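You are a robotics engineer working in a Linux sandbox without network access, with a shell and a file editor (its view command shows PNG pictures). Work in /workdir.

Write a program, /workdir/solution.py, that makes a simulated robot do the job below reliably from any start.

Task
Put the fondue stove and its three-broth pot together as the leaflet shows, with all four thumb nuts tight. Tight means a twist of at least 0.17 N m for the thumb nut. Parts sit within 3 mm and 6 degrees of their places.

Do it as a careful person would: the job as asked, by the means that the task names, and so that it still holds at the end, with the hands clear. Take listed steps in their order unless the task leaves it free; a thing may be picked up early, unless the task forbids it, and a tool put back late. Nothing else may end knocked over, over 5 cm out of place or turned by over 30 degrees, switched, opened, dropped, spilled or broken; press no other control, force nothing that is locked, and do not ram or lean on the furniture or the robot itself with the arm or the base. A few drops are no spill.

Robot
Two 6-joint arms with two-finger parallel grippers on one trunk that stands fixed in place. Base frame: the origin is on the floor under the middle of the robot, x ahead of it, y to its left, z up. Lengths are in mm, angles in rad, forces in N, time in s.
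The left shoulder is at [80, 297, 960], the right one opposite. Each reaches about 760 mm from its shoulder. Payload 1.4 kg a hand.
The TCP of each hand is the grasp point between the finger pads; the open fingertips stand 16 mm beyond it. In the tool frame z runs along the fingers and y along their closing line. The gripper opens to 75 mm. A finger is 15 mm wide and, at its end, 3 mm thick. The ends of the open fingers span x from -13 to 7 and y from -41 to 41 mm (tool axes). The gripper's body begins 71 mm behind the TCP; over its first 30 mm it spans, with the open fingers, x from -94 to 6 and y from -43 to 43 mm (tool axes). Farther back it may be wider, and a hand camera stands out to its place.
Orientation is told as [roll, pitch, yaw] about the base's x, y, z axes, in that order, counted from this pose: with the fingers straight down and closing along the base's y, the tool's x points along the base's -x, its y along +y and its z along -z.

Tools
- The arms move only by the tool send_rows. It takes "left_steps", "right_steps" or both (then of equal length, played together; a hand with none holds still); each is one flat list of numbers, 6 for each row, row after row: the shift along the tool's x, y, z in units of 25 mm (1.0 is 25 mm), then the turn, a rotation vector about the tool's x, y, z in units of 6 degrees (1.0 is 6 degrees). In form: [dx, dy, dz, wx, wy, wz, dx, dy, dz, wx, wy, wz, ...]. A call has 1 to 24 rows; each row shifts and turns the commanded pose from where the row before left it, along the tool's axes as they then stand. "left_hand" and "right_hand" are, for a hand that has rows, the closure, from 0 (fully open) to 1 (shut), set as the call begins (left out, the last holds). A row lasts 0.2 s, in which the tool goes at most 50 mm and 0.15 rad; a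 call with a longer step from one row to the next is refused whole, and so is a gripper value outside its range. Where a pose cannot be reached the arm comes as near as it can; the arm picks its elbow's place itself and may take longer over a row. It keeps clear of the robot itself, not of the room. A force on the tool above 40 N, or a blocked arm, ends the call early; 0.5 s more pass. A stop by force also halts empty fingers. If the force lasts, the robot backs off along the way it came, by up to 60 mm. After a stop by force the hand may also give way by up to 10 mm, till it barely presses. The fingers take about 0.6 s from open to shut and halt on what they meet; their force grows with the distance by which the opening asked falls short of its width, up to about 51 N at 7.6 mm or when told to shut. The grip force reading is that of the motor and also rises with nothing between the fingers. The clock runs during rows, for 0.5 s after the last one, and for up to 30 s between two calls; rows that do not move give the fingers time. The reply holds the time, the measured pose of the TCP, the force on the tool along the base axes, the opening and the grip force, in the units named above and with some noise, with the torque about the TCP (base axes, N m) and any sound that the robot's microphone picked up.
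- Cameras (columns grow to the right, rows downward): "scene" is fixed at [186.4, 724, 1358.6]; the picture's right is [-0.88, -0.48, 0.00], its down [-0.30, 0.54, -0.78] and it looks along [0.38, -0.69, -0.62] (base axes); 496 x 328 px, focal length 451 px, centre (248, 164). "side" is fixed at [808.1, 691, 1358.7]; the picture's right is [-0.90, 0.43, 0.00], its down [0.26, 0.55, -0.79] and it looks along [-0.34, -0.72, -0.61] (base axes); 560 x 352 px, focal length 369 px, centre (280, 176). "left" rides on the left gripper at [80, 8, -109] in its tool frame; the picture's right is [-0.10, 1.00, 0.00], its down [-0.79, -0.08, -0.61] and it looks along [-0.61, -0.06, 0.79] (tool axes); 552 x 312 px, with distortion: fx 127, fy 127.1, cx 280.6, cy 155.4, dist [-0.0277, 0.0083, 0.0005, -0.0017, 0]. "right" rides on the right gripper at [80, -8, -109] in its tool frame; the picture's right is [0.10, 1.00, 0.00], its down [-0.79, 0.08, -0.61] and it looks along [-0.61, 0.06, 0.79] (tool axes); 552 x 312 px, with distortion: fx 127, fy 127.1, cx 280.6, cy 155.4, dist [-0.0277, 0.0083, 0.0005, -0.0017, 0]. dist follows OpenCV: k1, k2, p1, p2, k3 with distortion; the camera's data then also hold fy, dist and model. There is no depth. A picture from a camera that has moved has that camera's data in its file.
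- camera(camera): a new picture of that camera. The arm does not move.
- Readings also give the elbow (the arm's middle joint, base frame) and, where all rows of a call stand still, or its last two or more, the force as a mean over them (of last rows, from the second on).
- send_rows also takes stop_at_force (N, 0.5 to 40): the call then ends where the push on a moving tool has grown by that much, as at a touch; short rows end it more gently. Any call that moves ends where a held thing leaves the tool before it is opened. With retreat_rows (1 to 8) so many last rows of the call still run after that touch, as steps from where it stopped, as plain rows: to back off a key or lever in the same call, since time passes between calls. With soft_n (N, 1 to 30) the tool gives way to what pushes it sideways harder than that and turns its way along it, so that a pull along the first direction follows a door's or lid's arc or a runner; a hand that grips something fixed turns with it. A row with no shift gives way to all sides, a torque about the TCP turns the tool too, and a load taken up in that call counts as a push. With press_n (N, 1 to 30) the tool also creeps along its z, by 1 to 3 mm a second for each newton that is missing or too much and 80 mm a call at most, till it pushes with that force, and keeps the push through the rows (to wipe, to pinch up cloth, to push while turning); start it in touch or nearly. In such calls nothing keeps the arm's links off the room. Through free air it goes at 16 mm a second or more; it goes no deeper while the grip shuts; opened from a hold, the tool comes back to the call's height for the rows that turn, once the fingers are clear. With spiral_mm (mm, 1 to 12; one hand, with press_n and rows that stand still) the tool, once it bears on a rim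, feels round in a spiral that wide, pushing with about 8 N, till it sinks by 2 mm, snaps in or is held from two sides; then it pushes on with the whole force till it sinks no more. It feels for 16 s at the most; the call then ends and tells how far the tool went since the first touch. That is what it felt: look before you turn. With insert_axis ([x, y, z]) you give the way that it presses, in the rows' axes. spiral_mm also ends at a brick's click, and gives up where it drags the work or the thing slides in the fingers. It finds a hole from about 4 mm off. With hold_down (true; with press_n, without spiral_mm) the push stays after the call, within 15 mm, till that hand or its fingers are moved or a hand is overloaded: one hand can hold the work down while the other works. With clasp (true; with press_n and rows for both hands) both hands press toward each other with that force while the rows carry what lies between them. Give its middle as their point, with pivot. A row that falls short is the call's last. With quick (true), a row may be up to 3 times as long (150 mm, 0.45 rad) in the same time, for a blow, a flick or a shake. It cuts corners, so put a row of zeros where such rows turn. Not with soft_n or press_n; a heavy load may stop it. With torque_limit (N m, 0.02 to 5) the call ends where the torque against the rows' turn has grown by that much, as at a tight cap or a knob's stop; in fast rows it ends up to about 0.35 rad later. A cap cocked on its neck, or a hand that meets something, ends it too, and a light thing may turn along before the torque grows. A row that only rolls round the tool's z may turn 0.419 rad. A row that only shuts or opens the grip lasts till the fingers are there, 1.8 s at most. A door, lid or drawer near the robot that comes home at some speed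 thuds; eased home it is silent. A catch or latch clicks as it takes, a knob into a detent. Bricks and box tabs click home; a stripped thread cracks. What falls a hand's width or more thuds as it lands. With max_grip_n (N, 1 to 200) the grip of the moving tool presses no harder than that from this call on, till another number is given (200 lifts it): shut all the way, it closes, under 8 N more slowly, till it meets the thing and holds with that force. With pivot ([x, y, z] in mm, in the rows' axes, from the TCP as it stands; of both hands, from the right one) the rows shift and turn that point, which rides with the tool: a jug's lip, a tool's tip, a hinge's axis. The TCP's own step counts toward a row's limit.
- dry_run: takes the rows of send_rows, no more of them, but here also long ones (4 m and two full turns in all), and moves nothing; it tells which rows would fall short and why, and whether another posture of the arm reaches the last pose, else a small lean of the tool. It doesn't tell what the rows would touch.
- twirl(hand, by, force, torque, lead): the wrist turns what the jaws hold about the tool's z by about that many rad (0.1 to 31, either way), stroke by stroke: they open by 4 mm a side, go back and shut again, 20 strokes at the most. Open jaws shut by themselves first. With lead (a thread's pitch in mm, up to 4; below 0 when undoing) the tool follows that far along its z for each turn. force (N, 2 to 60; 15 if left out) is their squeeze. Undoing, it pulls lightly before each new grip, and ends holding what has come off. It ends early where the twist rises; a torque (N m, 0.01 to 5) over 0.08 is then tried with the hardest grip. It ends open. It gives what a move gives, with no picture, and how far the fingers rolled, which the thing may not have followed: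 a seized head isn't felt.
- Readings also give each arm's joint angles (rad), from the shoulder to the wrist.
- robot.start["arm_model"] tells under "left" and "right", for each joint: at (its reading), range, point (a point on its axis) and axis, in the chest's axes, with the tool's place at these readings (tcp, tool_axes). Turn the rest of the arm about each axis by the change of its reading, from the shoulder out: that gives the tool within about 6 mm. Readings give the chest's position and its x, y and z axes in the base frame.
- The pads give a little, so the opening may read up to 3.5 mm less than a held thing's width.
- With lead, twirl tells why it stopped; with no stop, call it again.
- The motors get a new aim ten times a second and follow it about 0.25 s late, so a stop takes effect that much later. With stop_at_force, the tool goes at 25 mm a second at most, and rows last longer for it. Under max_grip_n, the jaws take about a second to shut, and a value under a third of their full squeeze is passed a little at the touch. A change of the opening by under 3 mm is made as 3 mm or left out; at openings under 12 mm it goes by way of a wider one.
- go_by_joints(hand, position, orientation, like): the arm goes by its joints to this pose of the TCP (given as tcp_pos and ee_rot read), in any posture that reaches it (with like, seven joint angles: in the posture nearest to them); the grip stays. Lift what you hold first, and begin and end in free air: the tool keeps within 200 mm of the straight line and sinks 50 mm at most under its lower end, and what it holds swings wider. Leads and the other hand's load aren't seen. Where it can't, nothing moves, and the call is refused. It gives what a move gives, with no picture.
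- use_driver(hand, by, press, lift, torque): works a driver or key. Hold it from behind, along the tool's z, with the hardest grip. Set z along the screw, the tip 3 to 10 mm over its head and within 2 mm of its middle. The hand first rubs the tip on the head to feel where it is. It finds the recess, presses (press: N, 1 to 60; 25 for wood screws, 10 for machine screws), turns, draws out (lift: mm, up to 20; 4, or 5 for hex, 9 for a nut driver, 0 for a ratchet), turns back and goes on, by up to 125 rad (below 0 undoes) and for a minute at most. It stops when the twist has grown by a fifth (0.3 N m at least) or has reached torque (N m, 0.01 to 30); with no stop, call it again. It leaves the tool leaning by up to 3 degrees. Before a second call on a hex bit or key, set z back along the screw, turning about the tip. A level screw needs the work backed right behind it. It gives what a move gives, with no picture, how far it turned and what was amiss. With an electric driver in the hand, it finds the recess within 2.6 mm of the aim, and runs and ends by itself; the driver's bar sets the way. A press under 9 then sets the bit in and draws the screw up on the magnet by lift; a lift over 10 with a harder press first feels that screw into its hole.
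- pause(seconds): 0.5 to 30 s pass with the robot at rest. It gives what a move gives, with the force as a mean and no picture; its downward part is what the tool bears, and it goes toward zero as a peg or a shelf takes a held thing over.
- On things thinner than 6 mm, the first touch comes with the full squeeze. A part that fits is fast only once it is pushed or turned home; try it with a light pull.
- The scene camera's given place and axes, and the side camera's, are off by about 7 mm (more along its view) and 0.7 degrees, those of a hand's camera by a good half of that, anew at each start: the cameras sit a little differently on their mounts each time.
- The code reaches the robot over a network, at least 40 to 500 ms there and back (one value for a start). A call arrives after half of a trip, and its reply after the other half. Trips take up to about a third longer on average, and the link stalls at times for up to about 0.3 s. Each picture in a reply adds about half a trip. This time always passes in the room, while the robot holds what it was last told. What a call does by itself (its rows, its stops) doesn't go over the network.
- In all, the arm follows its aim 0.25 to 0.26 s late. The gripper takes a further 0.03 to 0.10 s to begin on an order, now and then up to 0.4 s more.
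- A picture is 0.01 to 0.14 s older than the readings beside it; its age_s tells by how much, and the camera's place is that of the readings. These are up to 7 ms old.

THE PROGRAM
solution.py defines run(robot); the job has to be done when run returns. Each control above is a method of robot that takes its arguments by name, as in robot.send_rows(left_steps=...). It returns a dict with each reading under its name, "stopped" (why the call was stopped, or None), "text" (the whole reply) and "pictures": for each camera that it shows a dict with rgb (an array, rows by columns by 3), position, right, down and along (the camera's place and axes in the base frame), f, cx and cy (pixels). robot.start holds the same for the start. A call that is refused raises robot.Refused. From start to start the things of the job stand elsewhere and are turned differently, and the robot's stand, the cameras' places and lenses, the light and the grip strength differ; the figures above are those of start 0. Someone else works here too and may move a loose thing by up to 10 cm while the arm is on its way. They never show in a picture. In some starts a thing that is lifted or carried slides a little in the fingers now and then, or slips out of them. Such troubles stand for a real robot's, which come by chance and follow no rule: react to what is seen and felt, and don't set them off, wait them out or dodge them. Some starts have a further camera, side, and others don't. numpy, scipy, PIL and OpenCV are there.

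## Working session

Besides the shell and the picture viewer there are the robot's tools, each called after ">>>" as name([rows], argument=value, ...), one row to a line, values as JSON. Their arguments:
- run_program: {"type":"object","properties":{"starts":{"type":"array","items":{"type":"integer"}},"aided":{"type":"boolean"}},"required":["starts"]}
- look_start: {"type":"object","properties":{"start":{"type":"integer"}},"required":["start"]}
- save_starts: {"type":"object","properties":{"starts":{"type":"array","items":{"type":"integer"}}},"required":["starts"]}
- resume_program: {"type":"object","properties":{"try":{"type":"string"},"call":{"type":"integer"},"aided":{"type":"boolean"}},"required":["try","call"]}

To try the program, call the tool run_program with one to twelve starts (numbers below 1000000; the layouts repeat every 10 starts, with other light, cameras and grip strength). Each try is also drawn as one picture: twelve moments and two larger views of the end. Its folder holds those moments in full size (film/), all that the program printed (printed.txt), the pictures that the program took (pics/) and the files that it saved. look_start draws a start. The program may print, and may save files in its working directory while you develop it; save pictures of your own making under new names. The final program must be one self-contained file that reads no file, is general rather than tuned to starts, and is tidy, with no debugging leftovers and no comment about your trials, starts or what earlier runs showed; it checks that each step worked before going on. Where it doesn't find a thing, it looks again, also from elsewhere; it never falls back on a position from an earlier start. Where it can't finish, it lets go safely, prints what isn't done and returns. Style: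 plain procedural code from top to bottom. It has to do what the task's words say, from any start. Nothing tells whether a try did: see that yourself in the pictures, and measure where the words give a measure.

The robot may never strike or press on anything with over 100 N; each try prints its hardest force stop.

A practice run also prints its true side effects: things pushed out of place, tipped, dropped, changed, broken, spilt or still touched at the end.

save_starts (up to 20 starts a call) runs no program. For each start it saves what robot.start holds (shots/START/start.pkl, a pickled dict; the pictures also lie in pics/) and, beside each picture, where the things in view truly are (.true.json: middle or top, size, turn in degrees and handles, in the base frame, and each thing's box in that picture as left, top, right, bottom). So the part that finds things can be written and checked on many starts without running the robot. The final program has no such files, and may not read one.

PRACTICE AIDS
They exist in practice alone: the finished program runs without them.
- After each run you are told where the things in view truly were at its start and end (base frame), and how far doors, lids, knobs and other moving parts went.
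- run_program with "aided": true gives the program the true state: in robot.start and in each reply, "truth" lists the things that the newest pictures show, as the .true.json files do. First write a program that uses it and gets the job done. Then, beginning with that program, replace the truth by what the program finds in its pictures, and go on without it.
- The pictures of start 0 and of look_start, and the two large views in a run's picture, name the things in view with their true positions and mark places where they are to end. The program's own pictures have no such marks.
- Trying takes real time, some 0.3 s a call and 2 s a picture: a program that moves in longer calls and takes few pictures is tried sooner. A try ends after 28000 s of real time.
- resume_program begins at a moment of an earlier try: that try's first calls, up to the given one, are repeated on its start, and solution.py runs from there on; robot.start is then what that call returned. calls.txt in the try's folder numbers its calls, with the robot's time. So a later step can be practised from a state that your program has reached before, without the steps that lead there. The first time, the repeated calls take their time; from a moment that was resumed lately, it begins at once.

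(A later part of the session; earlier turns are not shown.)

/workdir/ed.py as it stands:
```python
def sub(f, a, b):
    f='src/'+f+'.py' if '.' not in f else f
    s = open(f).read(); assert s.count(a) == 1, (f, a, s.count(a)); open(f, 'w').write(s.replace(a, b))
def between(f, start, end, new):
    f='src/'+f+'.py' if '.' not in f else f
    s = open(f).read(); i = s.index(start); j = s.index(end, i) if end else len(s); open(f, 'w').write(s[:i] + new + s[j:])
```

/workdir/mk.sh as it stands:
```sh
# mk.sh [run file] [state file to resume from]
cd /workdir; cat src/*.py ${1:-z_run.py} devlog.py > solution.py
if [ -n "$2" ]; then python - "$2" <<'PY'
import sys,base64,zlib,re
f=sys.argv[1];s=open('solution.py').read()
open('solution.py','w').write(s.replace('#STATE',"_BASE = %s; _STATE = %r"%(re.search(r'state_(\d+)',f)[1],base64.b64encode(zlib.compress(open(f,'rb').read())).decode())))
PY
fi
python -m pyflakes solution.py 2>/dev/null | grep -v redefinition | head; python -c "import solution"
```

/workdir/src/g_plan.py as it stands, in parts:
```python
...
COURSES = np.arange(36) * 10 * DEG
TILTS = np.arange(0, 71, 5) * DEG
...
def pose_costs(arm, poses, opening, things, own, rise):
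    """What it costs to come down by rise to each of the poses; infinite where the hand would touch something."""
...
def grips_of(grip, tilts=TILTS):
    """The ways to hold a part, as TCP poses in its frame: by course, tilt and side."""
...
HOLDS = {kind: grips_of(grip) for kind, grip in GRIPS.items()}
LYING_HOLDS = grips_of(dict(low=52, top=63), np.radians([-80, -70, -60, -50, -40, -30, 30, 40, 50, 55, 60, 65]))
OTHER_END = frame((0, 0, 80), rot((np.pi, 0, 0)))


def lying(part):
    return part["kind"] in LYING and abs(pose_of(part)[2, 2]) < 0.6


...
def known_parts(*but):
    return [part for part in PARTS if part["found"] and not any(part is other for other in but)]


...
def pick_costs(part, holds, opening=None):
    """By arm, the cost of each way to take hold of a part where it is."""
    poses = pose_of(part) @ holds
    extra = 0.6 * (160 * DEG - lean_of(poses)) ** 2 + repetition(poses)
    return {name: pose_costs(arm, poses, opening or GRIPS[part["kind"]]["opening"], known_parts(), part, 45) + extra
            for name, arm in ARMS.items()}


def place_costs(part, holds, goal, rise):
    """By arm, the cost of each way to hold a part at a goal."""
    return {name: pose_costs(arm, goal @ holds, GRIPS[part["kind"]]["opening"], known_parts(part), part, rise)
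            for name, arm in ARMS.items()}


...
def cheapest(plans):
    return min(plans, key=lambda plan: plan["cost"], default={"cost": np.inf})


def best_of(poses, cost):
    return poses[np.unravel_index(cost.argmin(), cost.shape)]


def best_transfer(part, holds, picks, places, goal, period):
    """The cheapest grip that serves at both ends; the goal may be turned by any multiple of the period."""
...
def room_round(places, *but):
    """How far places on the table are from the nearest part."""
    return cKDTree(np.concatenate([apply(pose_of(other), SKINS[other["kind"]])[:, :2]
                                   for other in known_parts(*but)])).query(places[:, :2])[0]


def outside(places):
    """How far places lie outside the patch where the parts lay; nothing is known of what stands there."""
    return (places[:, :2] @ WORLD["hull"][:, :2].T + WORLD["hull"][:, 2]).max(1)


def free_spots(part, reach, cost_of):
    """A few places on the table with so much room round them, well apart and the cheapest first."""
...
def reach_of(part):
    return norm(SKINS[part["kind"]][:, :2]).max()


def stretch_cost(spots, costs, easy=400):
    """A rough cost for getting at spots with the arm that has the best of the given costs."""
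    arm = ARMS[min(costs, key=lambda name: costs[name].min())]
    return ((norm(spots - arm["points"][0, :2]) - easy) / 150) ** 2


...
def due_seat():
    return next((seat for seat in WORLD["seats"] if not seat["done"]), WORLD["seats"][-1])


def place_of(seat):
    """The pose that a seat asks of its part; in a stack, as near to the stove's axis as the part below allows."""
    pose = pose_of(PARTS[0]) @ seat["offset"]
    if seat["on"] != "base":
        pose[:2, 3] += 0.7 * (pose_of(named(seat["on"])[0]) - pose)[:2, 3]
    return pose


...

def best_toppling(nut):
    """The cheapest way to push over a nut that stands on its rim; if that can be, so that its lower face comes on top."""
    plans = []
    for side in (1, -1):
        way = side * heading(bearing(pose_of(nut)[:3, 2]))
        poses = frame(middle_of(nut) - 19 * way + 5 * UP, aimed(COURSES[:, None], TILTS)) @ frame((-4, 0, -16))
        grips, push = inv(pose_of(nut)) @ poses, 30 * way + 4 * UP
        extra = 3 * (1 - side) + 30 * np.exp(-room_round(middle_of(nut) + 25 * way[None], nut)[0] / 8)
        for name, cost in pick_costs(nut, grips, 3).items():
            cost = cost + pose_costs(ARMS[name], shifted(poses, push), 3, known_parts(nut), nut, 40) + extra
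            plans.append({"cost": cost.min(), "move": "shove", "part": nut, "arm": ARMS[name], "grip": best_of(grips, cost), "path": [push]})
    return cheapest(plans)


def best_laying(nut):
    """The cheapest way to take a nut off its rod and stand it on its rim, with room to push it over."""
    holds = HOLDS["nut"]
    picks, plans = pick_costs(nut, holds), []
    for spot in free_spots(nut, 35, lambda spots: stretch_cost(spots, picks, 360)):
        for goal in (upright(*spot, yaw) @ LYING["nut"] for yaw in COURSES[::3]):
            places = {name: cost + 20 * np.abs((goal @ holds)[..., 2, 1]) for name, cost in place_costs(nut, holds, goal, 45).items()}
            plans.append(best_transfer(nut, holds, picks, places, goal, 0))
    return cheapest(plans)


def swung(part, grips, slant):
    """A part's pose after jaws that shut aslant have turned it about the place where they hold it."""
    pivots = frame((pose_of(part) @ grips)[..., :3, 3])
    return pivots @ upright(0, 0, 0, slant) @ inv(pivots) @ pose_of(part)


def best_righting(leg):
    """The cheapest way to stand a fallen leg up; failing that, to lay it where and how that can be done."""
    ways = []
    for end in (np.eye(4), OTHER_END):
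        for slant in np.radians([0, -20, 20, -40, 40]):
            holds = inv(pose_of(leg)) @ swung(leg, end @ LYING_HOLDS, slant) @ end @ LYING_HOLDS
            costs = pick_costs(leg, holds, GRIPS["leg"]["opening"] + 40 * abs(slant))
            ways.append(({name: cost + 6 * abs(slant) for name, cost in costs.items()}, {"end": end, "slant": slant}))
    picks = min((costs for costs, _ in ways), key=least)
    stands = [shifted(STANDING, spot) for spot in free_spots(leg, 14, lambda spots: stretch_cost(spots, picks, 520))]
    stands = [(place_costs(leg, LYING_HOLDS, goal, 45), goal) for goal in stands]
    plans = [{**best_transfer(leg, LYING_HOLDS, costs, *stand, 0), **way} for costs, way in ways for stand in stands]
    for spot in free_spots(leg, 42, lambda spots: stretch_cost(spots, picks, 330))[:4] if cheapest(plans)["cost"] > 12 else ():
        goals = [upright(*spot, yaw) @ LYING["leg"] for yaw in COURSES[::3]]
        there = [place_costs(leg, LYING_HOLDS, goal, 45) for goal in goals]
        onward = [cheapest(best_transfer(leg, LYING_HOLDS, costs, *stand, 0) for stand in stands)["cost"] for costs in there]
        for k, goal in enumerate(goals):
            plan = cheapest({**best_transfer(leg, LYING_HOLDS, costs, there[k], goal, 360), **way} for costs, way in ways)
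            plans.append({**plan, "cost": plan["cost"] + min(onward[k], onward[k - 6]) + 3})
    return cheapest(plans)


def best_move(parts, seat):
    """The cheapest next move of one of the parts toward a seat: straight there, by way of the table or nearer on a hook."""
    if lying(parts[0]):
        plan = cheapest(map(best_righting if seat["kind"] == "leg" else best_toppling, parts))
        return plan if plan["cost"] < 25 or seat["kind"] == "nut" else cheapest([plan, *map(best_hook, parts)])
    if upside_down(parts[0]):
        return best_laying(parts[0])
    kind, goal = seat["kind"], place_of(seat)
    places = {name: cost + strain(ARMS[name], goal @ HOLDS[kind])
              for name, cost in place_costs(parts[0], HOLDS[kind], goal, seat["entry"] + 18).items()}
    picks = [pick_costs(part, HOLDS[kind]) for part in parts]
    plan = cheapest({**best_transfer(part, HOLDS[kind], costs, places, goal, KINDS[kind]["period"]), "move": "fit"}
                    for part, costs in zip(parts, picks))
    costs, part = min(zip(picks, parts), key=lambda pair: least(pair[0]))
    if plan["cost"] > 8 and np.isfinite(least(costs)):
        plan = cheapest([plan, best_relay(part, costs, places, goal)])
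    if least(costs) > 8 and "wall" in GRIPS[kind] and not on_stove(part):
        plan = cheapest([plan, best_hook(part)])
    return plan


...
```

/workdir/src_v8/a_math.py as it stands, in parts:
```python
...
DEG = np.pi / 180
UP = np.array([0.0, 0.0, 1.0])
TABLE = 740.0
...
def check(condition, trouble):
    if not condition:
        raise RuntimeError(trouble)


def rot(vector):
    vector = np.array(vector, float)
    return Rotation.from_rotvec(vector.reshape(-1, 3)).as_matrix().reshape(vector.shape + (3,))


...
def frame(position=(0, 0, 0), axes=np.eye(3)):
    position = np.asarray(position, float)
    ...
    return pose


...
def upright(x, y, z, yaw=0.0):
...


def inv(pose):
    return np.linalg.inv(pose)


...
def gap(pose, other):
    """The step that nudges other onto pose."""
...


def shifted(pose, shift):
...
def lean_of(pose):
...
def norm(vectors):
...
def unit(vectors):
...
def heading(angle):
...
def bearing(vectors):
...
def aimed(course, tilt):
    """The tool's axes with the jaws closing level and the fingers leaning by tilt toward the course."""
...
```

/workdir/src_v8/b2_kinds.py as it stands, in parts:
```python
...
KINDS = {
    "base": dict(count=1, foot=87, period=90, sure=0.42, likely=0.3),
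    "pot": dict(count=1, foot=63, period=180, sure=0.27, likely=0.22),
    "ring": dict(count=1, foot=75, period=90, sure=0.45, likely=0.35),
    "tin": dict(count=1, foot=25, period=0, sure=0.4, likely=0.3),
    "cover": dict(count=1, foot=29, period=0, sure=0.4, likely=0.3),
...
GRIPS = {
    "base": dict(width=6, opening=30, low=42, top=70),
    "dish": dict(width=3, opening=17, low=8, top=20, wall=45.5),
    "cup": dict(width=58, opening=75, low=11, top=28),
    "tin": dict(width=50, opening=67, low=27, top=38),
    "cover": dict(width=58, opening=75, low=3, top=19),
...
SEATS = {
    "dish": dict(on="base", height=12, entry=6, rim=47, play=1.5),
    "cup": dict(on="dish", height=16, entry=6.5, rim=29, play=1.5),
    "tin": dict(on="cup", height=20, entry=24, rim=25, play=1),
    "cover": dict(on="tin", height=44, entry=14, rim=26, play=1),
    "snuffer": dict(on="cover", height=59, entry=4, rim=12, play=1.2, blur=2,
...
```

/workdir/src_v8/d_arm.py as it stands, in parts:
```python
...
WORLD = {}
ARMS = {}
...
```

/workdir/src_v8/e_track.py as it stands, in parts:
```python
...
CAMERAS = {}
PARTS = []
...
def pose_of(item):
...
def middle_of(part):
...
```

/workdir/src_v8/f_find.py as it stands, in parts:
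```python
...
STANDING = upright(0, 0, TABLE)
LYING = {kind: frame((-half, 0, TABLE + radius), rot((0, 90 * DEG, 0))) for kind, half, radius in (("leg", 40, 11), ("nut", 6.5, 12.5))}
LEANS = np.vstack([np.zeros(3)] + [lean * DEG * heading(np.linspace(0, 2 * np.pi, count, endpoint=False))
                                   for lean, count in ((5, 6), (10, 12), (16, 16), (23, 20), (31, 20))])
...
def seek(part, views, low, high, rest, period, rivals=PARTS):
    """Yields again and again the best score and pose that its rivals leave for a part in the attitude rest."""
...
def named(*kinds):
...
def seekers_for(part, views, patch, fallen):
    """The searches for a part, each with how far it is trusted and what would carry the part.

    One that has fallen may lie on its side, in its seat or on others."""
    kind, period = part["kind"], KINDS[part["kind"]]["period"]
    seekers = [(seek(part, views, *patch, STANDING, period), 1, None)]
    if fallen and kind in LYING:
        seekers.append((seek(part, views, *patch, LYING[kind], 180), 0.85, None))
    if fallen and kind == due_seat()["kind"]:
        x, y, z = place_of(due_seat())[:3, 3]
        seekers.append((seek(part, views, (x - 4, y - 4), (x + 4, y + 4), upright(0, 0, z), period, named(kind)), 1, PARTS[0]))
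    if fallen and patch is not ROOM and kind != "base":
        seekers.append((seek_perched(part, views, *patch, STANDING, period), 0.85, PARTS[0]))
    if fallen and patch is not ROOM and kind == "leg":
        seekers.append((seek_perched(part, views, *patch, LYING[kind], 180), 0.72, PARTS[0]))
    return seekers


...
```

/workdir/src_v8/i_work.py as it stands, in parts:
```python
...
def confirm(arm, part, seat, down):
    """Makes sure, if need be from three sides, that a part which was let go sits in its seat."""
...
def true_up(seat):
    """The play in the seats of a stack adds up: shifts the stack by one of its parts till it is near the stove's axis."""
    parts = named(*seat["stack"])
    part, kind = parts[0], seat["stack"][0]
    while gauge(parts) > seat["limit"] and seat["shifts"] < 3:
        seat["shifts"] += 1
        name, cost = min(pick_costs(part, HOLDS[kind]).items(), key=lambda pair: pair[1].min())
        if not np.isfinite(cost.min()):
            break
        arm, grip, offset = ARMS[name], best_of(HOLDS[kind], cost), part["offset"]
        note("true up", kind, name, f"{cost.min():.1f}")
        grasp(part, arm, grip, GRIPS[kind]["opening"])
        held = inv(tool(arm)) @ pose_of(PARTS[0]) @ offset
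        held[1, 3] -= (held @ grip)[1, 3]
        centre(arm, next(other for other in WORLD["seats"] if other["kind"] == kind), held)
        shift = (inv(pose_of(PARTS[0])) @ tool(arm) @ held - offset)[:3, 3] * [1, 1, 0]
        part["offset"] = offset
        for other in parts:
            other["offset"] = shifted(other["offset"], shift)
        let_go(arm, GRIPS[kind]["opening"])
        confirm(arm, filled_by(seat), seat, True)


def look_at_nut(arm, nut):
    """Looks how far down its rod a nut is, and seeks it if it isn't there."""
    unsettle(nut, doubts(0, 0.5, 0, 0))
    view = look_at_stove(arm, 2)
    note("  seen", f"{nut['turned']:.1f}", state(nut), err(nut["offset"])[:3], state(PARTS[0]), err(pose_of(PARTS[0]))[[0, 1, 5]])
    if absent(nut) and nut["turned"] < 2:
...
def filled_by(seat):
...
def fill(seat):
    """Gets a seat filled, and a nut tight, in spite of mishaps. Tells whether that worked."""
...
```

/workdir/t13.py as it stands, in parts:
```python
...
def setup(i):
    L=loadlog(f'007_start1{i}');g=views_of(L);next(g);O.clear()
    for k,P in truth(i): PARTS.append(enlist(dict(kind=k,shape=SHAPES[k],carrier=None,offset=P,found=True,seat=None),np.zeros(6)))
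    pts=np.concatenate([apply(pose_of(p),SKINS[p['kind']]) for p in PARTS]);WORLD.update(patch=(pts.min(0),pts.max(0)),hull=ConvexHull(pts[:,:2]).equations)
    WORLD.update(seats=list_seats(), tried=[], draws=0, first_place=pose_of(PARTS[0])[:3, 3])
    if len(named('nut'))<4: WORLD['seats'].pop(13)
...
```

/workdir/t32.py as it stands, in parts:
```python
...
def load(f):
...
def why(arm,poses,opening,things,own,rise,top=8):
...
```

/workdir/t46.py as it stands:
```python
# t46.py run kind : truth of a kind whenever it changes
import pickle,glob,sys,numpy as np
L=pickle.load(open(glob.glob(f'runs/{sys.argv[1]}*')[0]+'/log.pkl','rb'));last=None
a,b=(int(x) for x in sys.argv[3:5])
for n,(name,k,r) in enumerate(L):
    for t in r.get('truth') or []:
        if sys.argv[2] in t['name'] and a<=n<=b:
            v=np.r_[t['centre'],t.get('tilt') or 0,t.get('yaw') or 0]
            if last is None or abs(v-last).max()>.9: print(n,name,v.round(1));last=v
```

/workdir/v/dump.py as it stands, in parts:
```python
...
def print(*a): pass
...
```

View /workdir/v/m.png

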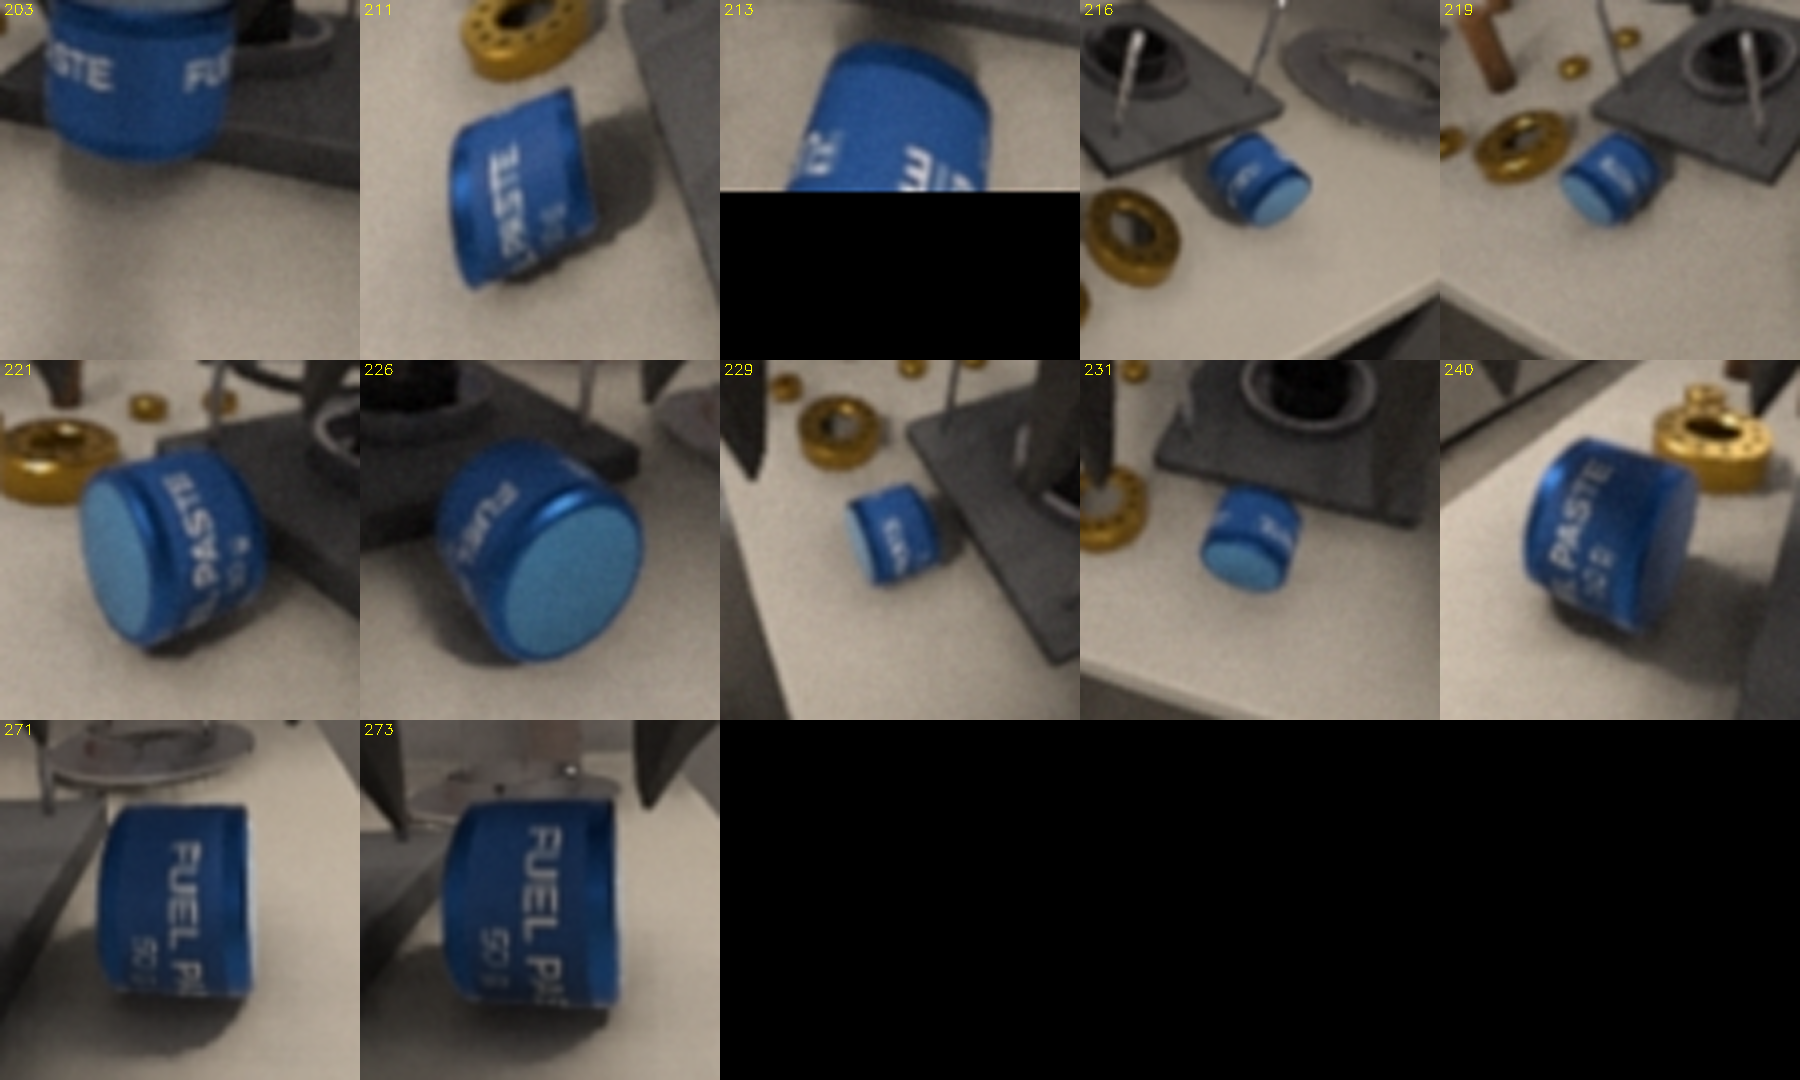

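```bash
cd /workdir && export OMP_NUM_THREADS=1 OPENBLAS_NUM_THREADS=1 && cat > v/e.py <<'E'
exec(open('ed.py').read())
sub('f_find','''LYING = {kind: frame((-half, 0, TABLE + radius), rot((0, 90 * DEG, 0))) for kind, half, radius in (("leg", 40, 11), ("nut", 6.5, 12.5))}''',
'''LYING = {kind: frame((-half, 0, TABLE + radius), rot((0, 90 * DEG, 0)))
         for kind, half, radius in (("tin", 19, 25), ("leg", 40, 11), ("nut", 6.5, 12.5))}''')
sub('f_find','''seek(part, views, *patch, LYING[kind], 180), 0.85, None))''','''seek(part, views, *patch, LYING[kind], 360 if kind == "tin" else 180), 0.85, None))''')
sub('g_plan','''LYING_HOLDS = grips_of(dict(low=52, top=63), np.radians([-80, -70, -60, -50, -40, -30, 30, 40, 50, 55, 60, 65]))
OTHER_END = frame((0, 0, 80), rot((np.pi, 0, 0)))
''','''
# For parts that have fallen over: the holds that can stand them up, the ends that may come on top,
# and the angles by which the jaws may shut aslant.
RIGHTINGS = {
    "tin": dict(holds=grips_of(dict(low=22, top=33), np.radians([-45, -40, -35, 45, 50, 55])), ends=[np.eye(4)], slants=[0]),
    "leg": dict(holds=grips_of(dict(low=52, top=63), np.radians([-80, -70, -60, -50, -40, -30, 30, 40, 50, 55, 60, 65])),
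                ends=[np.eye(4), frame((0, 0, 80), rot((np.pi, 0, 0)))], slants=np.radians([0, -20, 20, -40, 40])),
}
''')
between('g_plan','def best_toppling(nut):','def best_laying','''def pushes(part, tip, path, extra):
    """The cheapest plan for each arm to set the shut fingertips at a point beside a part and take them along a path."""
    poses = frame(tip, aimed(COURSES[:, None], TILTS)) @ frame((-4, 0, -16))
    grips, ends = inv(pose_of(part)) @ poses, shifted(poses, path[-1] - path[0])
    for name, cost in pick_costs(part, grips, 3).items():
        cost = cost + pose_costs(ARMS[name], ends, 3, known_parts(part), part, 40) + extra
        yield {"cost": cost.min(), "move": "shove", "part": part, "arm": ARMS[name], "grip": best_of(grips, cost), "path": path}


def best_toppling(nut):
    """The cheapest way to push over a nut that stands on its rim; if that can be, so that its lower face comes on top."""
    plans = []
    for side in (1, -1):
        way = side * heading(bearing(pose_of(nut)[:3, 2]))
        extra = 3 * (1 - side) + 30 * np.exp(-room_round(middle_of(nut) + 25 * way[None], nut)[0] / 8)
        plans += pushes(nut, middle_of(nut) - 19 * way + 5 * UP, [0 * UP, 30 * way + 4 * UP], extra)
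    return cheapest(plans)


def best_sweep(leg):
    """The cheapest way to roll a fallen leg away from something that leaves no room for the fingers beside it."""
    course, plans = bearing(pose_of(leg)[:3, 2]), []
    line = middle_of(leg) + np.outer([-25, 0, 25], heading(course))
    for way in heading(course + np.radians([90, -90])):
        gain = room_round(line + 30 * way, leg).min() - room_round(line, leg).min()
        for point in line if gain > 8 else ():
            plans += pushes(leg, point - 16 * way + 11 * UP, [-7 * UP, 35 * way - 7 * UP], 8 - gain / 5)
    return cheapest(plans)


''')
between('g_plan','def best_righting(leg):','def best_move','''def best_righting(part):
    """The cheapest way to stand a fallen part up; failing that, to lay it where and how that can be done."""
    kind, ways = part["kind"], []
    holds = RIGHTINGS[kind]["holds"]
    for end in RIGHTINGS[kind]["ends"]:
        for slant in RIGHTINGS[kind]["slants"]:
            grips = inv(pose_of(part)) @ swung(part, end @ holds, slant) @ end @ holds
            costs = pick_costs(part, grips, GRIPS[kind]["opening"] + 40 * abs(slant))
            ways.append(({name: cost + 6 * abs(slant) for name, cost in costs.items()}, {"end": end, "slant": slant}))
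    picks = min((costs for costs, _ in ways), key=least)
    stands = [shifted(STANDING, spot) for spot in free_spots(part, reach_of(part) + 3, lambda spots: stretch_cost(spots, picks, 520))]
    stands = [(place_costs(part, holds, goal, 45), goal) for goal in stands]
    plans = [{**best_transfer(part, holds, costs, *stand, 0), **way} for costs, way in ways for stand in stands]
    for spot in free_spots(part, 42, lambda spots: stretch_cost(spots, picks, 330))[:4] if cheapest(plans)["cost"] > 12 else ():
        goals = [upright(*spot, yaw) @ LYING[kind] for yaw in COURSES[::3]]
        there = [place_costs(part, holds, goal, 45) for goal in goals]
        onward = [cheapest(best_transfer(part, holds, costs, *stand, 0) for stand in stands)["cost"] for costs in there]
        for k, goal in enumerate(goals):
            plan = cheapest({**best_transfer(part, holds, costs, there[k], goal, 360), **way} for costs, way in ways)
            plans.append({**plan, "cost": plan["cost"] + min(onward[k::-6][:1] + [onward[k - 6]] * (kind == "leg")) + 3})
    return cheapest(plans)


''')
sub('g_plan','''min(onward[k::-6][:1] + [onward[k - 6]] * (kind == "leg"))''','''min(onward[k], onward[k - 6 * (kind == "leg")])''')
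sub('g_plan','''        plan = cheapest(map(best_righting if seat["kind"] == "leg" else best_toppling, parts))
        return plan if plan["cost"] < 25 or seat["kind"] == "nut" else cheapest([plan, *map(best_hook, parts)])
''','''        plan = cheapest(map(best_righting if seat["kind"] in RIGHTINGS else best_toppling, parts))
        if plan["cost"] > 25 and seat["kind"] == "leg":
            plan = cheapest([plan, *map(best_hook, parts), *map(best_sweep, parts)])
        return plan
''')
sub('i_work','''        confirm(arm, filled_by(seat), seat, True)
''','''        confirm(arm, filled_by(seat), seat, True)
    twist = gap(pose_of(part), place_of(seat))[5] if KINDS[kind]["period"] else 0
    if abs(twist) > 4.3 * DEG:
        part["seat"] = None
        check(False, f"the {kind} is turned too far")
    for other in WORLD["seats"]:
        other["offset"] = other["offset"] @ upright(0, 0, 0, twist / 2 * (other["on"] == kind))
''')
E
python v/e.py; python t76.py | tail -14; python t61.py runs/025_start118/fn_{213,231,247,262}.pkl
```

```text
nut True False [391. 343. 747.] 0
divider True False [ 495. -443.  821.] 0
12.258018493652344 inf park left 0.0
tcp [683.68 -11.54 740.82] tilt 170.00098079883853
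[ 82.5  79.5 -14.1]
[ 65.6  79.6 -54.9]
[ 29.9  81.6 -88.6]
[ 82.6 124.5 -14.1]
[ 65.7 131.6 -54.9]
[ 30.1 149.6 -88.7]
[  29.   150.6 -117.3]
[  64.6  134.6 -209.5]
[ 212.5  123.3 -121.2]
[ 117.8  117.5 -126. ]
runs/025_start118/fn_213.pkl
   finds tin 0.29 [426. -28. 759.] 0; 0.47 [430. -37. 765.] 90; 0.15 [562. -47. 779.] 0; 0.16 [704.  99. 766.] 21;
  find near tin 0.47 [-136.      1.33] lean 90
   -> [429. -37. 765.] lean 90 support 1.00 12s
runs/025_start118/fn_231.pkl
   finds tin 0.39 [437. -38. 759.] 0; 0.50 [431. -38. 765.] 90; 0.12 [570. -43. 779.] 0; 0.37 [437. -36. 759.] 8;
  find near tin 0.50 [-4.   -5.33] lean 90
   -> [430. -37. 765.] lean 90 support 1.00 12s
runs/025_start118/fn_247.pkl
   finds tin 0.34 [432. -37. 759.] 0; 0.41 [433. -37. 765.] 90; 0.14 [563. -42. 779.] 0; 0.30 [434. -36. 761.] 8;
  find near tin 0.41 [ 6.67 -8.  ] lean 90
   -> [430. -37. 765.] lean 90 support 1.00 12s
runs/025_start118/fn_262.pkl
   finds tin 0.37 [437. -32. 759.] 0; 0.47 [432. -36. 765.] 90; 0.15 [559. -48. 779.] 0; 0.25 [441.   7. 754.] 0;
  find near tin 0.47 [ -2.67 -12.  ] lean 90
   -> [430. -37. 765.] lean 90 support 1.00 13s
```

```bash
cd /workdir && export OMP_NUM_THREADS=1 OPENBLAS_NUM_THREADS=1 && cat > v/e.py <<'E'
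exec(open('ed.py').read())
between('g_plan','def best_sweep(leg):','def best_laying','''def best_sweep(leg):
    """The cheapest way to roll a fallen leg away from something that leaves no room for the fingers beside it."""
    course, plans = bearing(pose_of(leg)[:3, 2]), []
    line = middle_of(leg) + np.outer([-25, 0, 25], heading(course))
    for way in heading(course + np.radians([90, -90])):
        room = np.array([room_round(line + length * way, leg).min() for length in range(0, 45, 5)])
        gains = (room - room[0]) * (np.minimum.accumulate(room) >= room[0])
        for point in line if gains.max() > 8 and room[0] < 35 else ():
            plans += pushes(leg, point - 16 * way + 11 * UP, [-7 * UP, (5 + 5 * gains.argmax()) * way - 7 * UP], 8 - gains.max() / 5)
    return cheapest(plans)


''')
E
python v/e.py; python t76.py | tail -14; cat t75.py | cut -c1-250
```

```text
divider True False [ 495. -443.  821.] 0
13.369786739349365 13.66780444575716 shove left 0.0
[array([-0., -0., -7.]), array([-0.05, 20.  , -7.  ])]
tcp [628.76 -20.7  774.44] tilt 55.000000000000014
[55.1 82.8 19.6]
[35.2 93.2 34.9]
[-1.2 96.8 53.5]
[58.5 86.9 19.6]
[ 41.8 101.   34.9]
[ 17.6 118.9  53.5]
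[-21.7  87.3  59. ]
[-30.  115.2  99.2]
[-76.3 189.9  15.2]
[-61.5 177.3  23.2]
# coverage of a lying leg over the table (layout 2, stack on the base, other legs seated)
exec(open('t13.py').read().split("if __name__")[0])
setup(int(sys.argv[1]))
for seat in WORLD['seats'][:5]: named(seat['kind'])[0].update(carrier=PARTS[0],offset=seat['offset'].copy(),seat=seat)
legs=named('leg');leg=legs[0]
for l,seat in zip(legs[1:],WORLD['seats'][5:]): l.update(carrier=PARTS[0],offset=seat['offset'].copy())
for p in named('nut','ring'): p['found']=False
for a in sys.argv[2:]:
    x,y=map(float,a.split(','));o=f'{a} r{norm(np.array([x,y])-[80,297]):.0f}';t0=time.time()
    for yaw in (0,45,90,135):
        leg.update(carrier=None,offset=upright(x,y,0,yaw*DEG)@LYING['leg'])
        p=best_move([leg],WORLD['seats'][8])
        o+=f" | {yaw}: {p['cost']:.1f}"+(f" {p['move']} {p['arm']['name'][0]} t{180-lean_of(p['grip'])/DEG:.0f}" if np.isfinite(p['cost']) else '')
    print(o,f'{time.time()-t0:.0f}s',flush=True)
```

```bash
cd /workdir && export OMP_NUM_THREADS=1 OPENBLAS_NUM_THREADS=1 && ls shots | tr '\n' ' ' && sed -i "s|    L=loadlog(f'007_start1{i}');g=views_of(L);next(g);O.clear()|    R=Replay([(0,0,pickle.load(open(f'shots/{i}/start.pkl','rb')))]);connect(R);start_tracking(R.start);O.clear()|" t13.py && cat > t80.py <<'E'
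exec(open('t32.py').read())
def chain(part,seat,n=4):
    o=''
    for _ in range(n):
        p=best_move([part],seat);o+=f" {p['cost']:.1f}"
        if not np.isfinite(p['cost']): break
        o+=f" {p['move']} {p['arm']['name'][0]}"
        if p['move']=='shove': part['offset']=shifted(part['offset'],(p['path'][-1]-5*unit(p['path'][-1]))*[1,1,0])
        else: part['offset']=p['goal'];o+=f" t{180-lean_of(p['grip'])/DEG:.0f}"
        if not lying(part): break
    return o
if sys.argv[1]=='leg':
    load('runs/025_start114/state_469.pkl');leg=[p for p in named('leg') if not p['seat']][0];print(chain(leg,due_seat()),flush=True)
    b=middle_of(PARTS[0])
    for dx,dy,yaw in ((0,100,0),(0,-100,0),(-100,0,90),(100,0,90),(-50,100,0),(-110,40,70),(76,0,90),(0,72,0)):
        leg.update(carrier=None,offset=upright(b[0]+dx,b[1]+dy,18*(max(abs(dx),abs(dy))<87),yaw*DEG)@LYING['leg']);print(dx,dy,yaw,chain(leg,due_seat()),flush=True)
else:
    w,a,c,p,part,views=pickle.load(open('runs/025_start118/fn_213.pkl','rb'));WORLD.update(w);ARMS.update(a);CAMERAS.update(c);PARTS[:]=p
    part['found']=True
    for x,y in ((430,-37),(400,-150),(560,110)):
      for yaw in (180,135,90,45,0,-90):
        part.update(carrier=None,offset=upright(x,y,0,yaw*DEG)@LYING['tin']);t=time.time();print(x,y,yaw,f"room {room_round(middle_of(part)[None],part)[0]:.0f}",chain(part,due_seat()),f'{time.time()-t:.0f}s',flush=True)
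E
(python t80.py leg > v/o1.txt 2>&1 &) ; python t80.py tin; sleep 20; cat v/o1.txt
```

```text
0 1 10 11 12 13 14 15 16 17 18 19 2 3 4 5 6 7 8 9 430 -37 180 room 49  2.0 park r t40 1s
430 -37 135 room 49  2.1 park r t55 1s
430 -37 90 room 49  4.3 park l t40 1s
430 -37 45 room 49  inf 5s
430 -37 0 room 49  inf 5s
430 -37 -90 room 49  3.8 park r t55 1s
400 -150 180 room 51  1.9 park r t40 1s
400 -150 135 room 51  1.6 park r t55 1s
400 -150 90 room 51  2.9 park r t55 1s
400 -150 45 room 51  13.1 park l t45 3.6 park l t40 6s
400 -150 0 room 51  inf 5s
400 -150 -90 room 51  2.0 park r t40 1s
560 110 180 room 2  inf 5s
560 110 135 room 2  inf 5s
560 110 90 room 2  inf 5s
560 110 45 room 2  inf 5s
560 110 0 room 2  inf 5s
560 110 -90 room 2  inf 5s
 13.7 shove l inf
0 100 0  9.4 shove l 8.2 shove l 0.9 park l t50
0 -100 0  inf
```

```bash
cd /workdir && export OMP_NUM_THREADS=1 OPENBLAS_NUM_THREADS=1 && pkill -f t80.py; cat > v/e.py <<'E'
exec(open('ed.py').read())
between('g_plan','def best_sweep(leg):','def best_laying','''def best_sweep(leg):
    """The cheapest way to roll or slide a fallen leg to where the fingers have more room beside it, or nearer."""
    course, lengths, plans = bearing(pose_of(leg)[:3, 2]), np.arange(0, 65, 5), []
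    line = middle_of(leg) + np.outer([-30, 0, 30], heading(course))
    for quarter, way in enumerate(heading(course + COURSES[::9])):
        places = line + np.multiply.outer(lengths, way)[:, None]
        room = room_round(places.reshape(-1, 3), leg).reshape(-1, 3).min(1)
        reach = np.min([norm(places[:, 1, :2] - arm["points"][0, :2]) for arm in ARMS.values()], 0)
        worth = np.minimum(room, 45) - 0.4 * np.maximum(reach, 420) - np.maximum(outside(places[:, 1]), -20)
        gains = (worth - worth[0]) * (np.minimum.accumulate(room) > min(room[0], 14) - 2)
        tips = line - 16 * way if quarter % 2 else [line[1] - 47 * way]
        for tip in tips if gains.max() > 6 else ():
            plans += pushes(leg, tip + 11 * UP, [-7 * UP, (5 + lengths[gains.argmax()]) * way - 7 * UP], 10 - gains.max() / 4)
    return cheapest(plans)


''')
sub('g_plan','''np.radians([-45, -40, -35, 45, 50, 55])), ends=[np.eye(4)], slants=[0]),''','''np.radians([-115, -90, -65, -45, -40, -35, 45, 50, 55, 65, 90, 115])),
                ends=[np.eye(4)], slants=[0]),''')
E
python v/e.py; sed -i 's/def chain(part,seat,n=4)/def chain(part,seat,n=6)/; s/,(560,110)):/):/; s/(180,135,90,45,0,-90)/(180,45,20,0,-45)/' t80.py; (python t80.py leg > v/o1.txt 2>&1 &) ; python t80.py tin; sleep 150; cat v/o1.txt
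```

```text
430 -37 180 room 49  2.0 park r t40 2s
430 -37 45 room 49  11.7 park r t115 5.8 park r t40 10s
430 -37 20 room 49  11.1 park r t115 5.8 park r t40 10s
430 -37 0 room 49  14.1 park r t115 5.8 park r t40 10s
430 -37 -45 room 49  inf 7s
400 -150 180 room 51  1.9 park r t40 2s
400 -150 45 room 51  10.4 park r t90 5.8 park r t40 11s
400 -150 20 room 51  10.7 park r t115 5.8 park r t40 10s
400 -150 0 room 51  10.7 park r t115 5.8 park r t40 10s
400 -150 -45 room 51  11.3 park r t90 5.8 park r t40 11s
 15.1 shove l inf
0 100 0  8.8 shove l 6.2 park l t40
0 -100 0  inf
-100 0 90  0.9 shove r 0.9 park l t50
100 0 90  inf
-50 100 0  8.2 park l t40
-110 40 70  1.8 park r t50
76 0 90  11.7 shove r inf
0 72 0  inf
```

```bash
cd /workdir && export OMP_NUM_THREADS=1 OPENBLAS_NUM_THREADS=1 && cat > t81.py <<'E'
exec(open('t32.py').read())
load('runs/025_start114/state_469.pkl');leg=[p for p in named('leg') if not p['seat']][0]
_p=pushes
def pushes(part,tip,path,extra):
    r=list(_p(part,tip,path,extra));print(tip.round(),path[-1].round(),round(extra,1),[round(x['cost'],1) for x in r]);return r
p=best_sweep(leg);leg['offset']=shifted(leg['offset'],(p['path'][-1]-5*unit(p['path'][-1]))*[1,1,0]);print(middle_of(leg));best_sweep(leg)
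poses=frame(middle_of(leg)+[47,0,11], aimed(COURSES[:, None], TILTS)) @ frame((-4, 0, -16))
why(ARMS['left'],poses,3,known_parts(),leg,45)
E
python t81.py
```

```text
[632. -28. 762.] [-0. 15. -7.] 7.9 [np.float64(15.1), np.float64(19.5)]
[662. -28. 762.] [-0. 15. -7.] 7.9 [np.float64(17.2), np.float64(inf)]
[692. -28. 762.] [-0. 15. -7.] 7.9 [np.float64(inf), np.float64(inf)]
[709. -11. 762.] [-65.  -0.  -7.] 4.6 [np.float64(inf), np.float64(inf)]
[661.98  -1.12 750.99]
[709.  -1. 762.] [-65.  -0.  -7.] 4.7 [np.float64(inf), np.float64(inf)]
reachable 16 16
[34 12] strain 4.0 3.9 tres inf [('leg', np.float64(1.5)), ('leg', np.float64(2.3))]
[33 12] strain 4.1 4.0 tres inf [('ring', np.float64(1.5)), ('leg', np.float64(1.5))]
[33 13] strain 1.8 1.6 tres inf [('ring', np.float64(1.5)), ('leg', np.float64(1.5))]
[34 13] strain 1.8 1.6 tres inf [('leg', np.float64(1.1)), ('leg', np.float64(2.3))]
[34 14] strain 1.0 0.7 tres inf [('leg', np.float64(0.6)), ('leg', np.float64(2.7))]
[33 14] strain 1.0 0.8 tres inf [('ring', np.float64(-0.2)), ('leg', np.float64(1.0))]
[35 14] strain 1.4 1.1 tres inf [('base', np.float64(1.5)), ('leg', np.float64(0.8)), ('leg', np.float64(-6.2))]
[35 13] strain 2.6 2.3 tres inf [('base', np.float64(1.5)), ('leg', np.float64(1.3)), ('leg', np.float64(-6.5))]
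```

```bash
cd /workdir && export OMP_NUM_THREADS=1 OPENBLAS_NUM_THREADS=1 && cat > v/e.py <<'E'
exec(open('ed.py').read())
sub('g_plan','''[line[1] - 47 * way]
''','''[line[1] - 47 * way, line[1] + 20 * way + 3.5 * UP]
''')
E
python v/e.py; python t81.py | head -8; cat > x7.py <<'E'


def assemble():
    seat = due_seat()
    seat["done"] = fill(seat)


def withdraw():
    pass
E
cat z_run.py x7.py > v/x.py; bash mk.sh v/x.py runs/025_start114/state_469.pkl; sed -n 468,471p runs/025_start114/calls.txt | cut -c1-100
```

```text
[632. -28. 762.] [-0. 15. -7.] 7.9 [np.float64(15.1), np.float64(19.5)]
[662. -28. 762.] [-0. 15. -7.] 7.9 [np.float64(17.2), np.float64(inf)]
[692. -28. 762.] [-0. 15. -7.] 7.9 [np.float64(inf), np.float64(inf)]
[709. -11. 762.] [-65.  -0.  -7.] 4.6 [np.float64(inf), np.float64(inf)]
[642. -12. 765.] [-65.  -0.  -7.] 4.6 [np.float64(8.6), np.float64(inf)]
[601.97 -11.74 750.99]
[572. -28. 762.] [-0. 15. -7.] 8.0 [np.float64(13.2), np.float64(35.7)]
[602. -28. 762.] [-0. 15. -7.] 8.0 [np.float64(13.2), np.float64(22.1)]
468 721.9 s send_rows
469 722.0 s camera
470 728.5 s send_rows
471 728.6 s camera
```

>>> resume_program(try="025_start114", call=469, aided=true)

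```text
start 114: the program ran to its end; ended at 836 s after 52 calls; force stops 0; side effects: none; picture: runs/026_start114/film.png
truly, at the start (base frame, mm): steel drip dish middle [709.0, 278.0, 750.0], turned -140.0 degrees; black burner cup middle [446.0, -154.0, 754.0], turned 151.0 degrees; blue fuel tin middle [418.0, -66.0, 759.0], turned -93.0 degrees; brass flame cover middle [417.0, 43.0, 749.0], turned 143.0 degrees; snuffer lid middle [507.0, 316.0, 751.0], turned -3.0 degrees; wooden leg middle [509.0, 64.0, 780.0], turned 66.0 degrees; wooden leg middle [518.0, 115.0, 780.0], turned -93.0 degrees; wooden leg middle [403.0, 246.0, 780.0], turned -168.0 degrees; wooden leg middle [447.0, 313.0, 780.0], turned -31.0 degrees; black support ring middle [678.0, 98.0, 745.0], turned -81.0 degrees; red enamel pot middle [666.0, -356.0, 785.0], turned 96.0 degrees; three-way divider middle [468.0, -453.0, 788.0], turned 88.0 degrees; splash guard middle [497.0, -296.0, 751.0], turned -89.0 degrees; thumb nut middle [400.0, 332.0, 746.0], turned 149.0 degrees; thumb nut middle [384.0, 149.0, 746.0], turned -81.0 degrees; thumb nut middle [531.0, 165.0, 746.0], turned -5.0 degrees
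truly, at the end (base frame, mm): steel drip dish middle [574.0, -126.0, 762.0], turned -107.0 degrees; black burner cup middle [574.0, -125.0, 770.0], turned -160.0 degrees; blue fuel tin middle [574.0, -125.0, 779.0], turned -119.0 degrees; brass flame cover middle [575.0, -124.0, 793.0], turned 148.0 degrees; snuffer lid middle [575.0, -124.0, 810.0], turned -80.0 degrees; wooden leg middle [661.0, -27.0, 750.0], turned 89.0 degrees; wooden leg middle [506.0, -190.0, 798.0], turned -135.0 degrees; wooden leg middle [639.0, -194.0, 798.0], turned 153.0 degrees; wooden leg middle [507.0, -57.0, 798.0], turned -120.0 degrees; black support ring middle [678.0, 98.0, 745.0], turned -81.0 degrees; red enamel pot middle [666.0, -356.0, 785.0], turned 96.0 degrees; three-way divider middle [468.0, -453.0, 788.0], turned 88.0 degrees; splash guard middle [497.0, -296.0, 751.0], turned -89.0 degrees; thumb nut middle [400.0, 332.0, 746.0], turned 149.0 degrees; thumb nut middle [384.0, 149.0, 746.0], turned -81.0 degrees; thumb nut middle [531.0, 165.0, 746.0], turned -5.0 degrees
Not done: ring, nut, nut, nut, nut, pot, divider, guard
DEV calls 53 pics 16 real 242 cpu 77
```

```bash
cd /workdir; cut -c1-170 runs/026_start114/notes.txt; python t46.py 026_start114 leg 0 52 | grep -v " 798" | awk '{$1="";$2="";print}' | uniq | head -20
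```

```text
0 shove leg [-65. -0.2 -7.] left cost 8.6 tilt 129 
2  hover leg 0.87/100 [0.2 0.6 0.]
4  hover leg 0.93/101 [-0.4 0.5 -0.4]
6  at [-1.4 -0.2 -0.1 0. 0.1 0.2]
14    finds leg 0.51 [643. -44. 780.] 0; 0.39 [665. -12. 751.] 90; 0.05 [ 503. -179.  798.] 0; 0.29 [645. -44. 835.] 15; 0.40 [664. -13. 749.] 92;
14   find near leg 0.51 [-18.7 -33.3] lean 0
14    TRUE ([641.0, -60.0, 798.0], 0) believed [644. -43. 780.] 0 True 1.00
14 fit leg [511.1 -179.1 758.] right cost 1.9 tilt 50 
17  hover leg 1.00/22 [0.8 -0.8 0.]
19  hover leg 1.00/21 [0. -0. 0.]
20  at [-1.3 -0.4 0.4 -0.1 0.1 -0.]
21  width 20.7 56.3
22  shut leg 1.00/5 [1.5 0.6 -1.5 0.3 0.7 -0.]
24   regain leg 0.65 0.85
24  lifted leg 0.85/33 [-9.7 0.5 -11.7 -1. -8.7 -0.2] 20.4 [-4.1, -1.7, -2.2]
26  over leg 0.84/34 base 0.88/143 [-1.9 2.5 123.3 0.6 0.1 0.3]
28   above leg 0.87/37 [-0.8 -0.3 9.4 0.3 0.4 -0.3]
41   sunk leg 0.87/37 [3.8 0.8 -9.5 -0.8 1. -0.6]
42  probe leg 0.89/34 [3.7 -1.2 -9. -0.6 1.4 -1.]
44   lower leg 0.88/34 [4.4 -1.5 -34.1 -1.1 -2. -0.2] [-8.4, 1.2, 15.3]
46   regain base 0.78 0.80
46   lower leg 1.00/33 [0.6 -1.1 -79.7 -0.2 0. -0.2] [0.6, 0.3, 1.2]
48   lower leg 1.00/32 [0.5 -1. -91.8 -0.3 0. -0.2] [-0.7, -0.8, 1.9]
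52  left leg 0.97/74 [0.5 0.4 0.3 0.1 -0.3 -0.1] base 0.85/130 [578.1 -111.3 0.4]
  [661. -27. 750. 90. 89.]
  [ 644. -59. 948. 0. -106.]
  [661. -27. 750. 90. 89.]
  [ 643. -59. 948. 0. -106.]
  [661. -27. 750. 90. 89.]
  [ 505. -188. 923. 9. -146.]
  [661. -27. 750. 90. 89.]
  [ 504. -188. 922. 9. -146.]
  [661. -27. 750. 90. 89.]
  [ 504. -192. 909. 9. -146.]
  [661. -27. 750. 90. 89.]
  [ 504. -192. 909. 9. -146.]
  [661. -27. 750. 90. 89.]
  [ 505. -192. 908. 9. -146.]
  [661. -27. 750. 90. 89.]
  [ 506. -192. 906. 9. -146.]
  [661. -27. 750. 90. 89.]
  [ 506. -193. 906. 9. -146.]
  [661. -27. 750. 90. 89.]
  [ 506. -193. 904. 9. -146.]
```

```bash
cd /workdir && export OMP_NUM_THREADS=1 OPENBLAS_NUM_THREADS=1 && python t64.py 026_start114 left 3 11 2>&1 | cut -c1-200; cat > t82.py <<'E'
# would seated parts be taken as missing?
exec(open('dev.py').read())
for pat in sys.argv[1:]:
  for d in sorted(glob.glob(f'runs/{pat}*')):
    try: S=pickle.load(open(d+'/seen.pkl','rb'))
    except Exception: continue
    M={};out={}
    for n in sorted(S):
        T=S[n]['things'];B=next((P for k,P,*_ in T if k=='base'),None)
        if B is None: continue
        for k,P,sup,sh,_ in T:
            if k not in SEATS or sup is None: continue
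            q=(inv(B)@P)[:3,3]
            if abs(q[2]-SEATS[k]['height'])>7 or norm(np.abs(q[:2])-(67 if KINDS[k]['count']>1 else 0))>5 or P[2,3]<745: continue
            key=(k,)+(tuple(np.sign(q[:2]).astype(int).tolist()) if KINDS[k]['count']>1 else ())
            if sh>12 and norm(P[:3,3]-S[n]['pose'][:3,3])>130:
                M[key]=(M.get(key,0)+(sup<.15))*(sup<.4)
                if M[key]>=2: out[key]=max(out.get(key,(0,0)),(M[key],n))
    if out: print(d,out)
E
python t82.py 021 022 024 025 026
```

```text
3 send_ 3 cmd [ -1.    0.1 -14.7] [ 0.5 -0.4  0.2] tcp [630.2, -27.2, 817.4] tilt 57.8 F [-0.4, -0.2, 1.4] 3.0
5 send_ 5 cmd [ -2.6  -1.8 -29.6] [-0.3  0.2 -1. ] tcp [629.6, -27.8, 790.0] tilt 58.0 F [-0.3, 0.0, 1.5] 3.0
6 send_ 2 cmd [-1.5  3.3 -3.7] [0.9 0.9 0.6] tcp [629.6, -27.7, 788.8] tilt 57.6 F [-2.0, 0.6, 1.8] 3.0
7 send_ 17 cmd [-61.6  -1.6   4.5] [-1.4 -1.   0.4] tcp [563.8, -25.7, 782.7] tilt 57.6 F [3.0, -1.3, -3.1] 3.0
8 send_ 6 cmd [ 3.4  1.9 38.9] [ 0.9  0.7 -0.9] tcp [570.3, -25.1, 822.4] tilt 57.6 F [-0.5, 0.3, -1.7] 3.0
9 send_ 1 cmd [0. 0. 0.] [0. 0. 0.] tcp [570.4, -24.7, 822.9] tilt 57.3 F [-0.9, 0.1, -1.2] 74.4
11 send_ 11 cmd [-9.5 12.7 94.4] [ 2.3 10.8 39. ] tcp [550.1, -6.9, 922.7] tilt 47.5 F [-3.3, 3.3, -0.4] 74.4
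runs/021_start50 {('snuffer',): (np.int64(35), 1580), ('cover',): (np.int64(3), 1228), ('dish',): (np.int64(2), 1211), ('nut', 1, -1): (np.int64(5), 1228), ('leg', 1, 1): (np.int64(3), 1232), ('nut', 1, 1): (np.int64(3), 1232)}
runs/021_start54 {('cover',): (np.int64(2), 318)}
runs/022_start71 {('leg', -1, 1): (np.int64(2), 351), ('leg', -1, -1): (np.int64(2), 1255)}
runs/022_start74 {('cover',): (np.int64(3), 457)}
runs/022_start75 {('leg', -1, 1): (np.int64(2), 633)}
runs/022_start78 {('cover',): (np.int64(16), 1211)}
runs/022_start83 {('cover',): (np.int64(2), 468)}
runs/024_start100 {('dish',): (np.int64(7), 802)}
runs/024_start101 {('cover',): (np.int64(2), 241)}
runs/024_start109 {('dish',): (np.int64(2), 329), ('nut', 1, -1): (np.int64(2), 967)}
runs/024_start97 {('cover',): (np.int64(2), 300), ('leg', 1, 1): (np.int64(3), 304)}
runs/025_start127 {('dish',): (np.int64(2), 317)}
runs/026_start114 {('leg', 1, 1): (np.int64(7), 52)}
```

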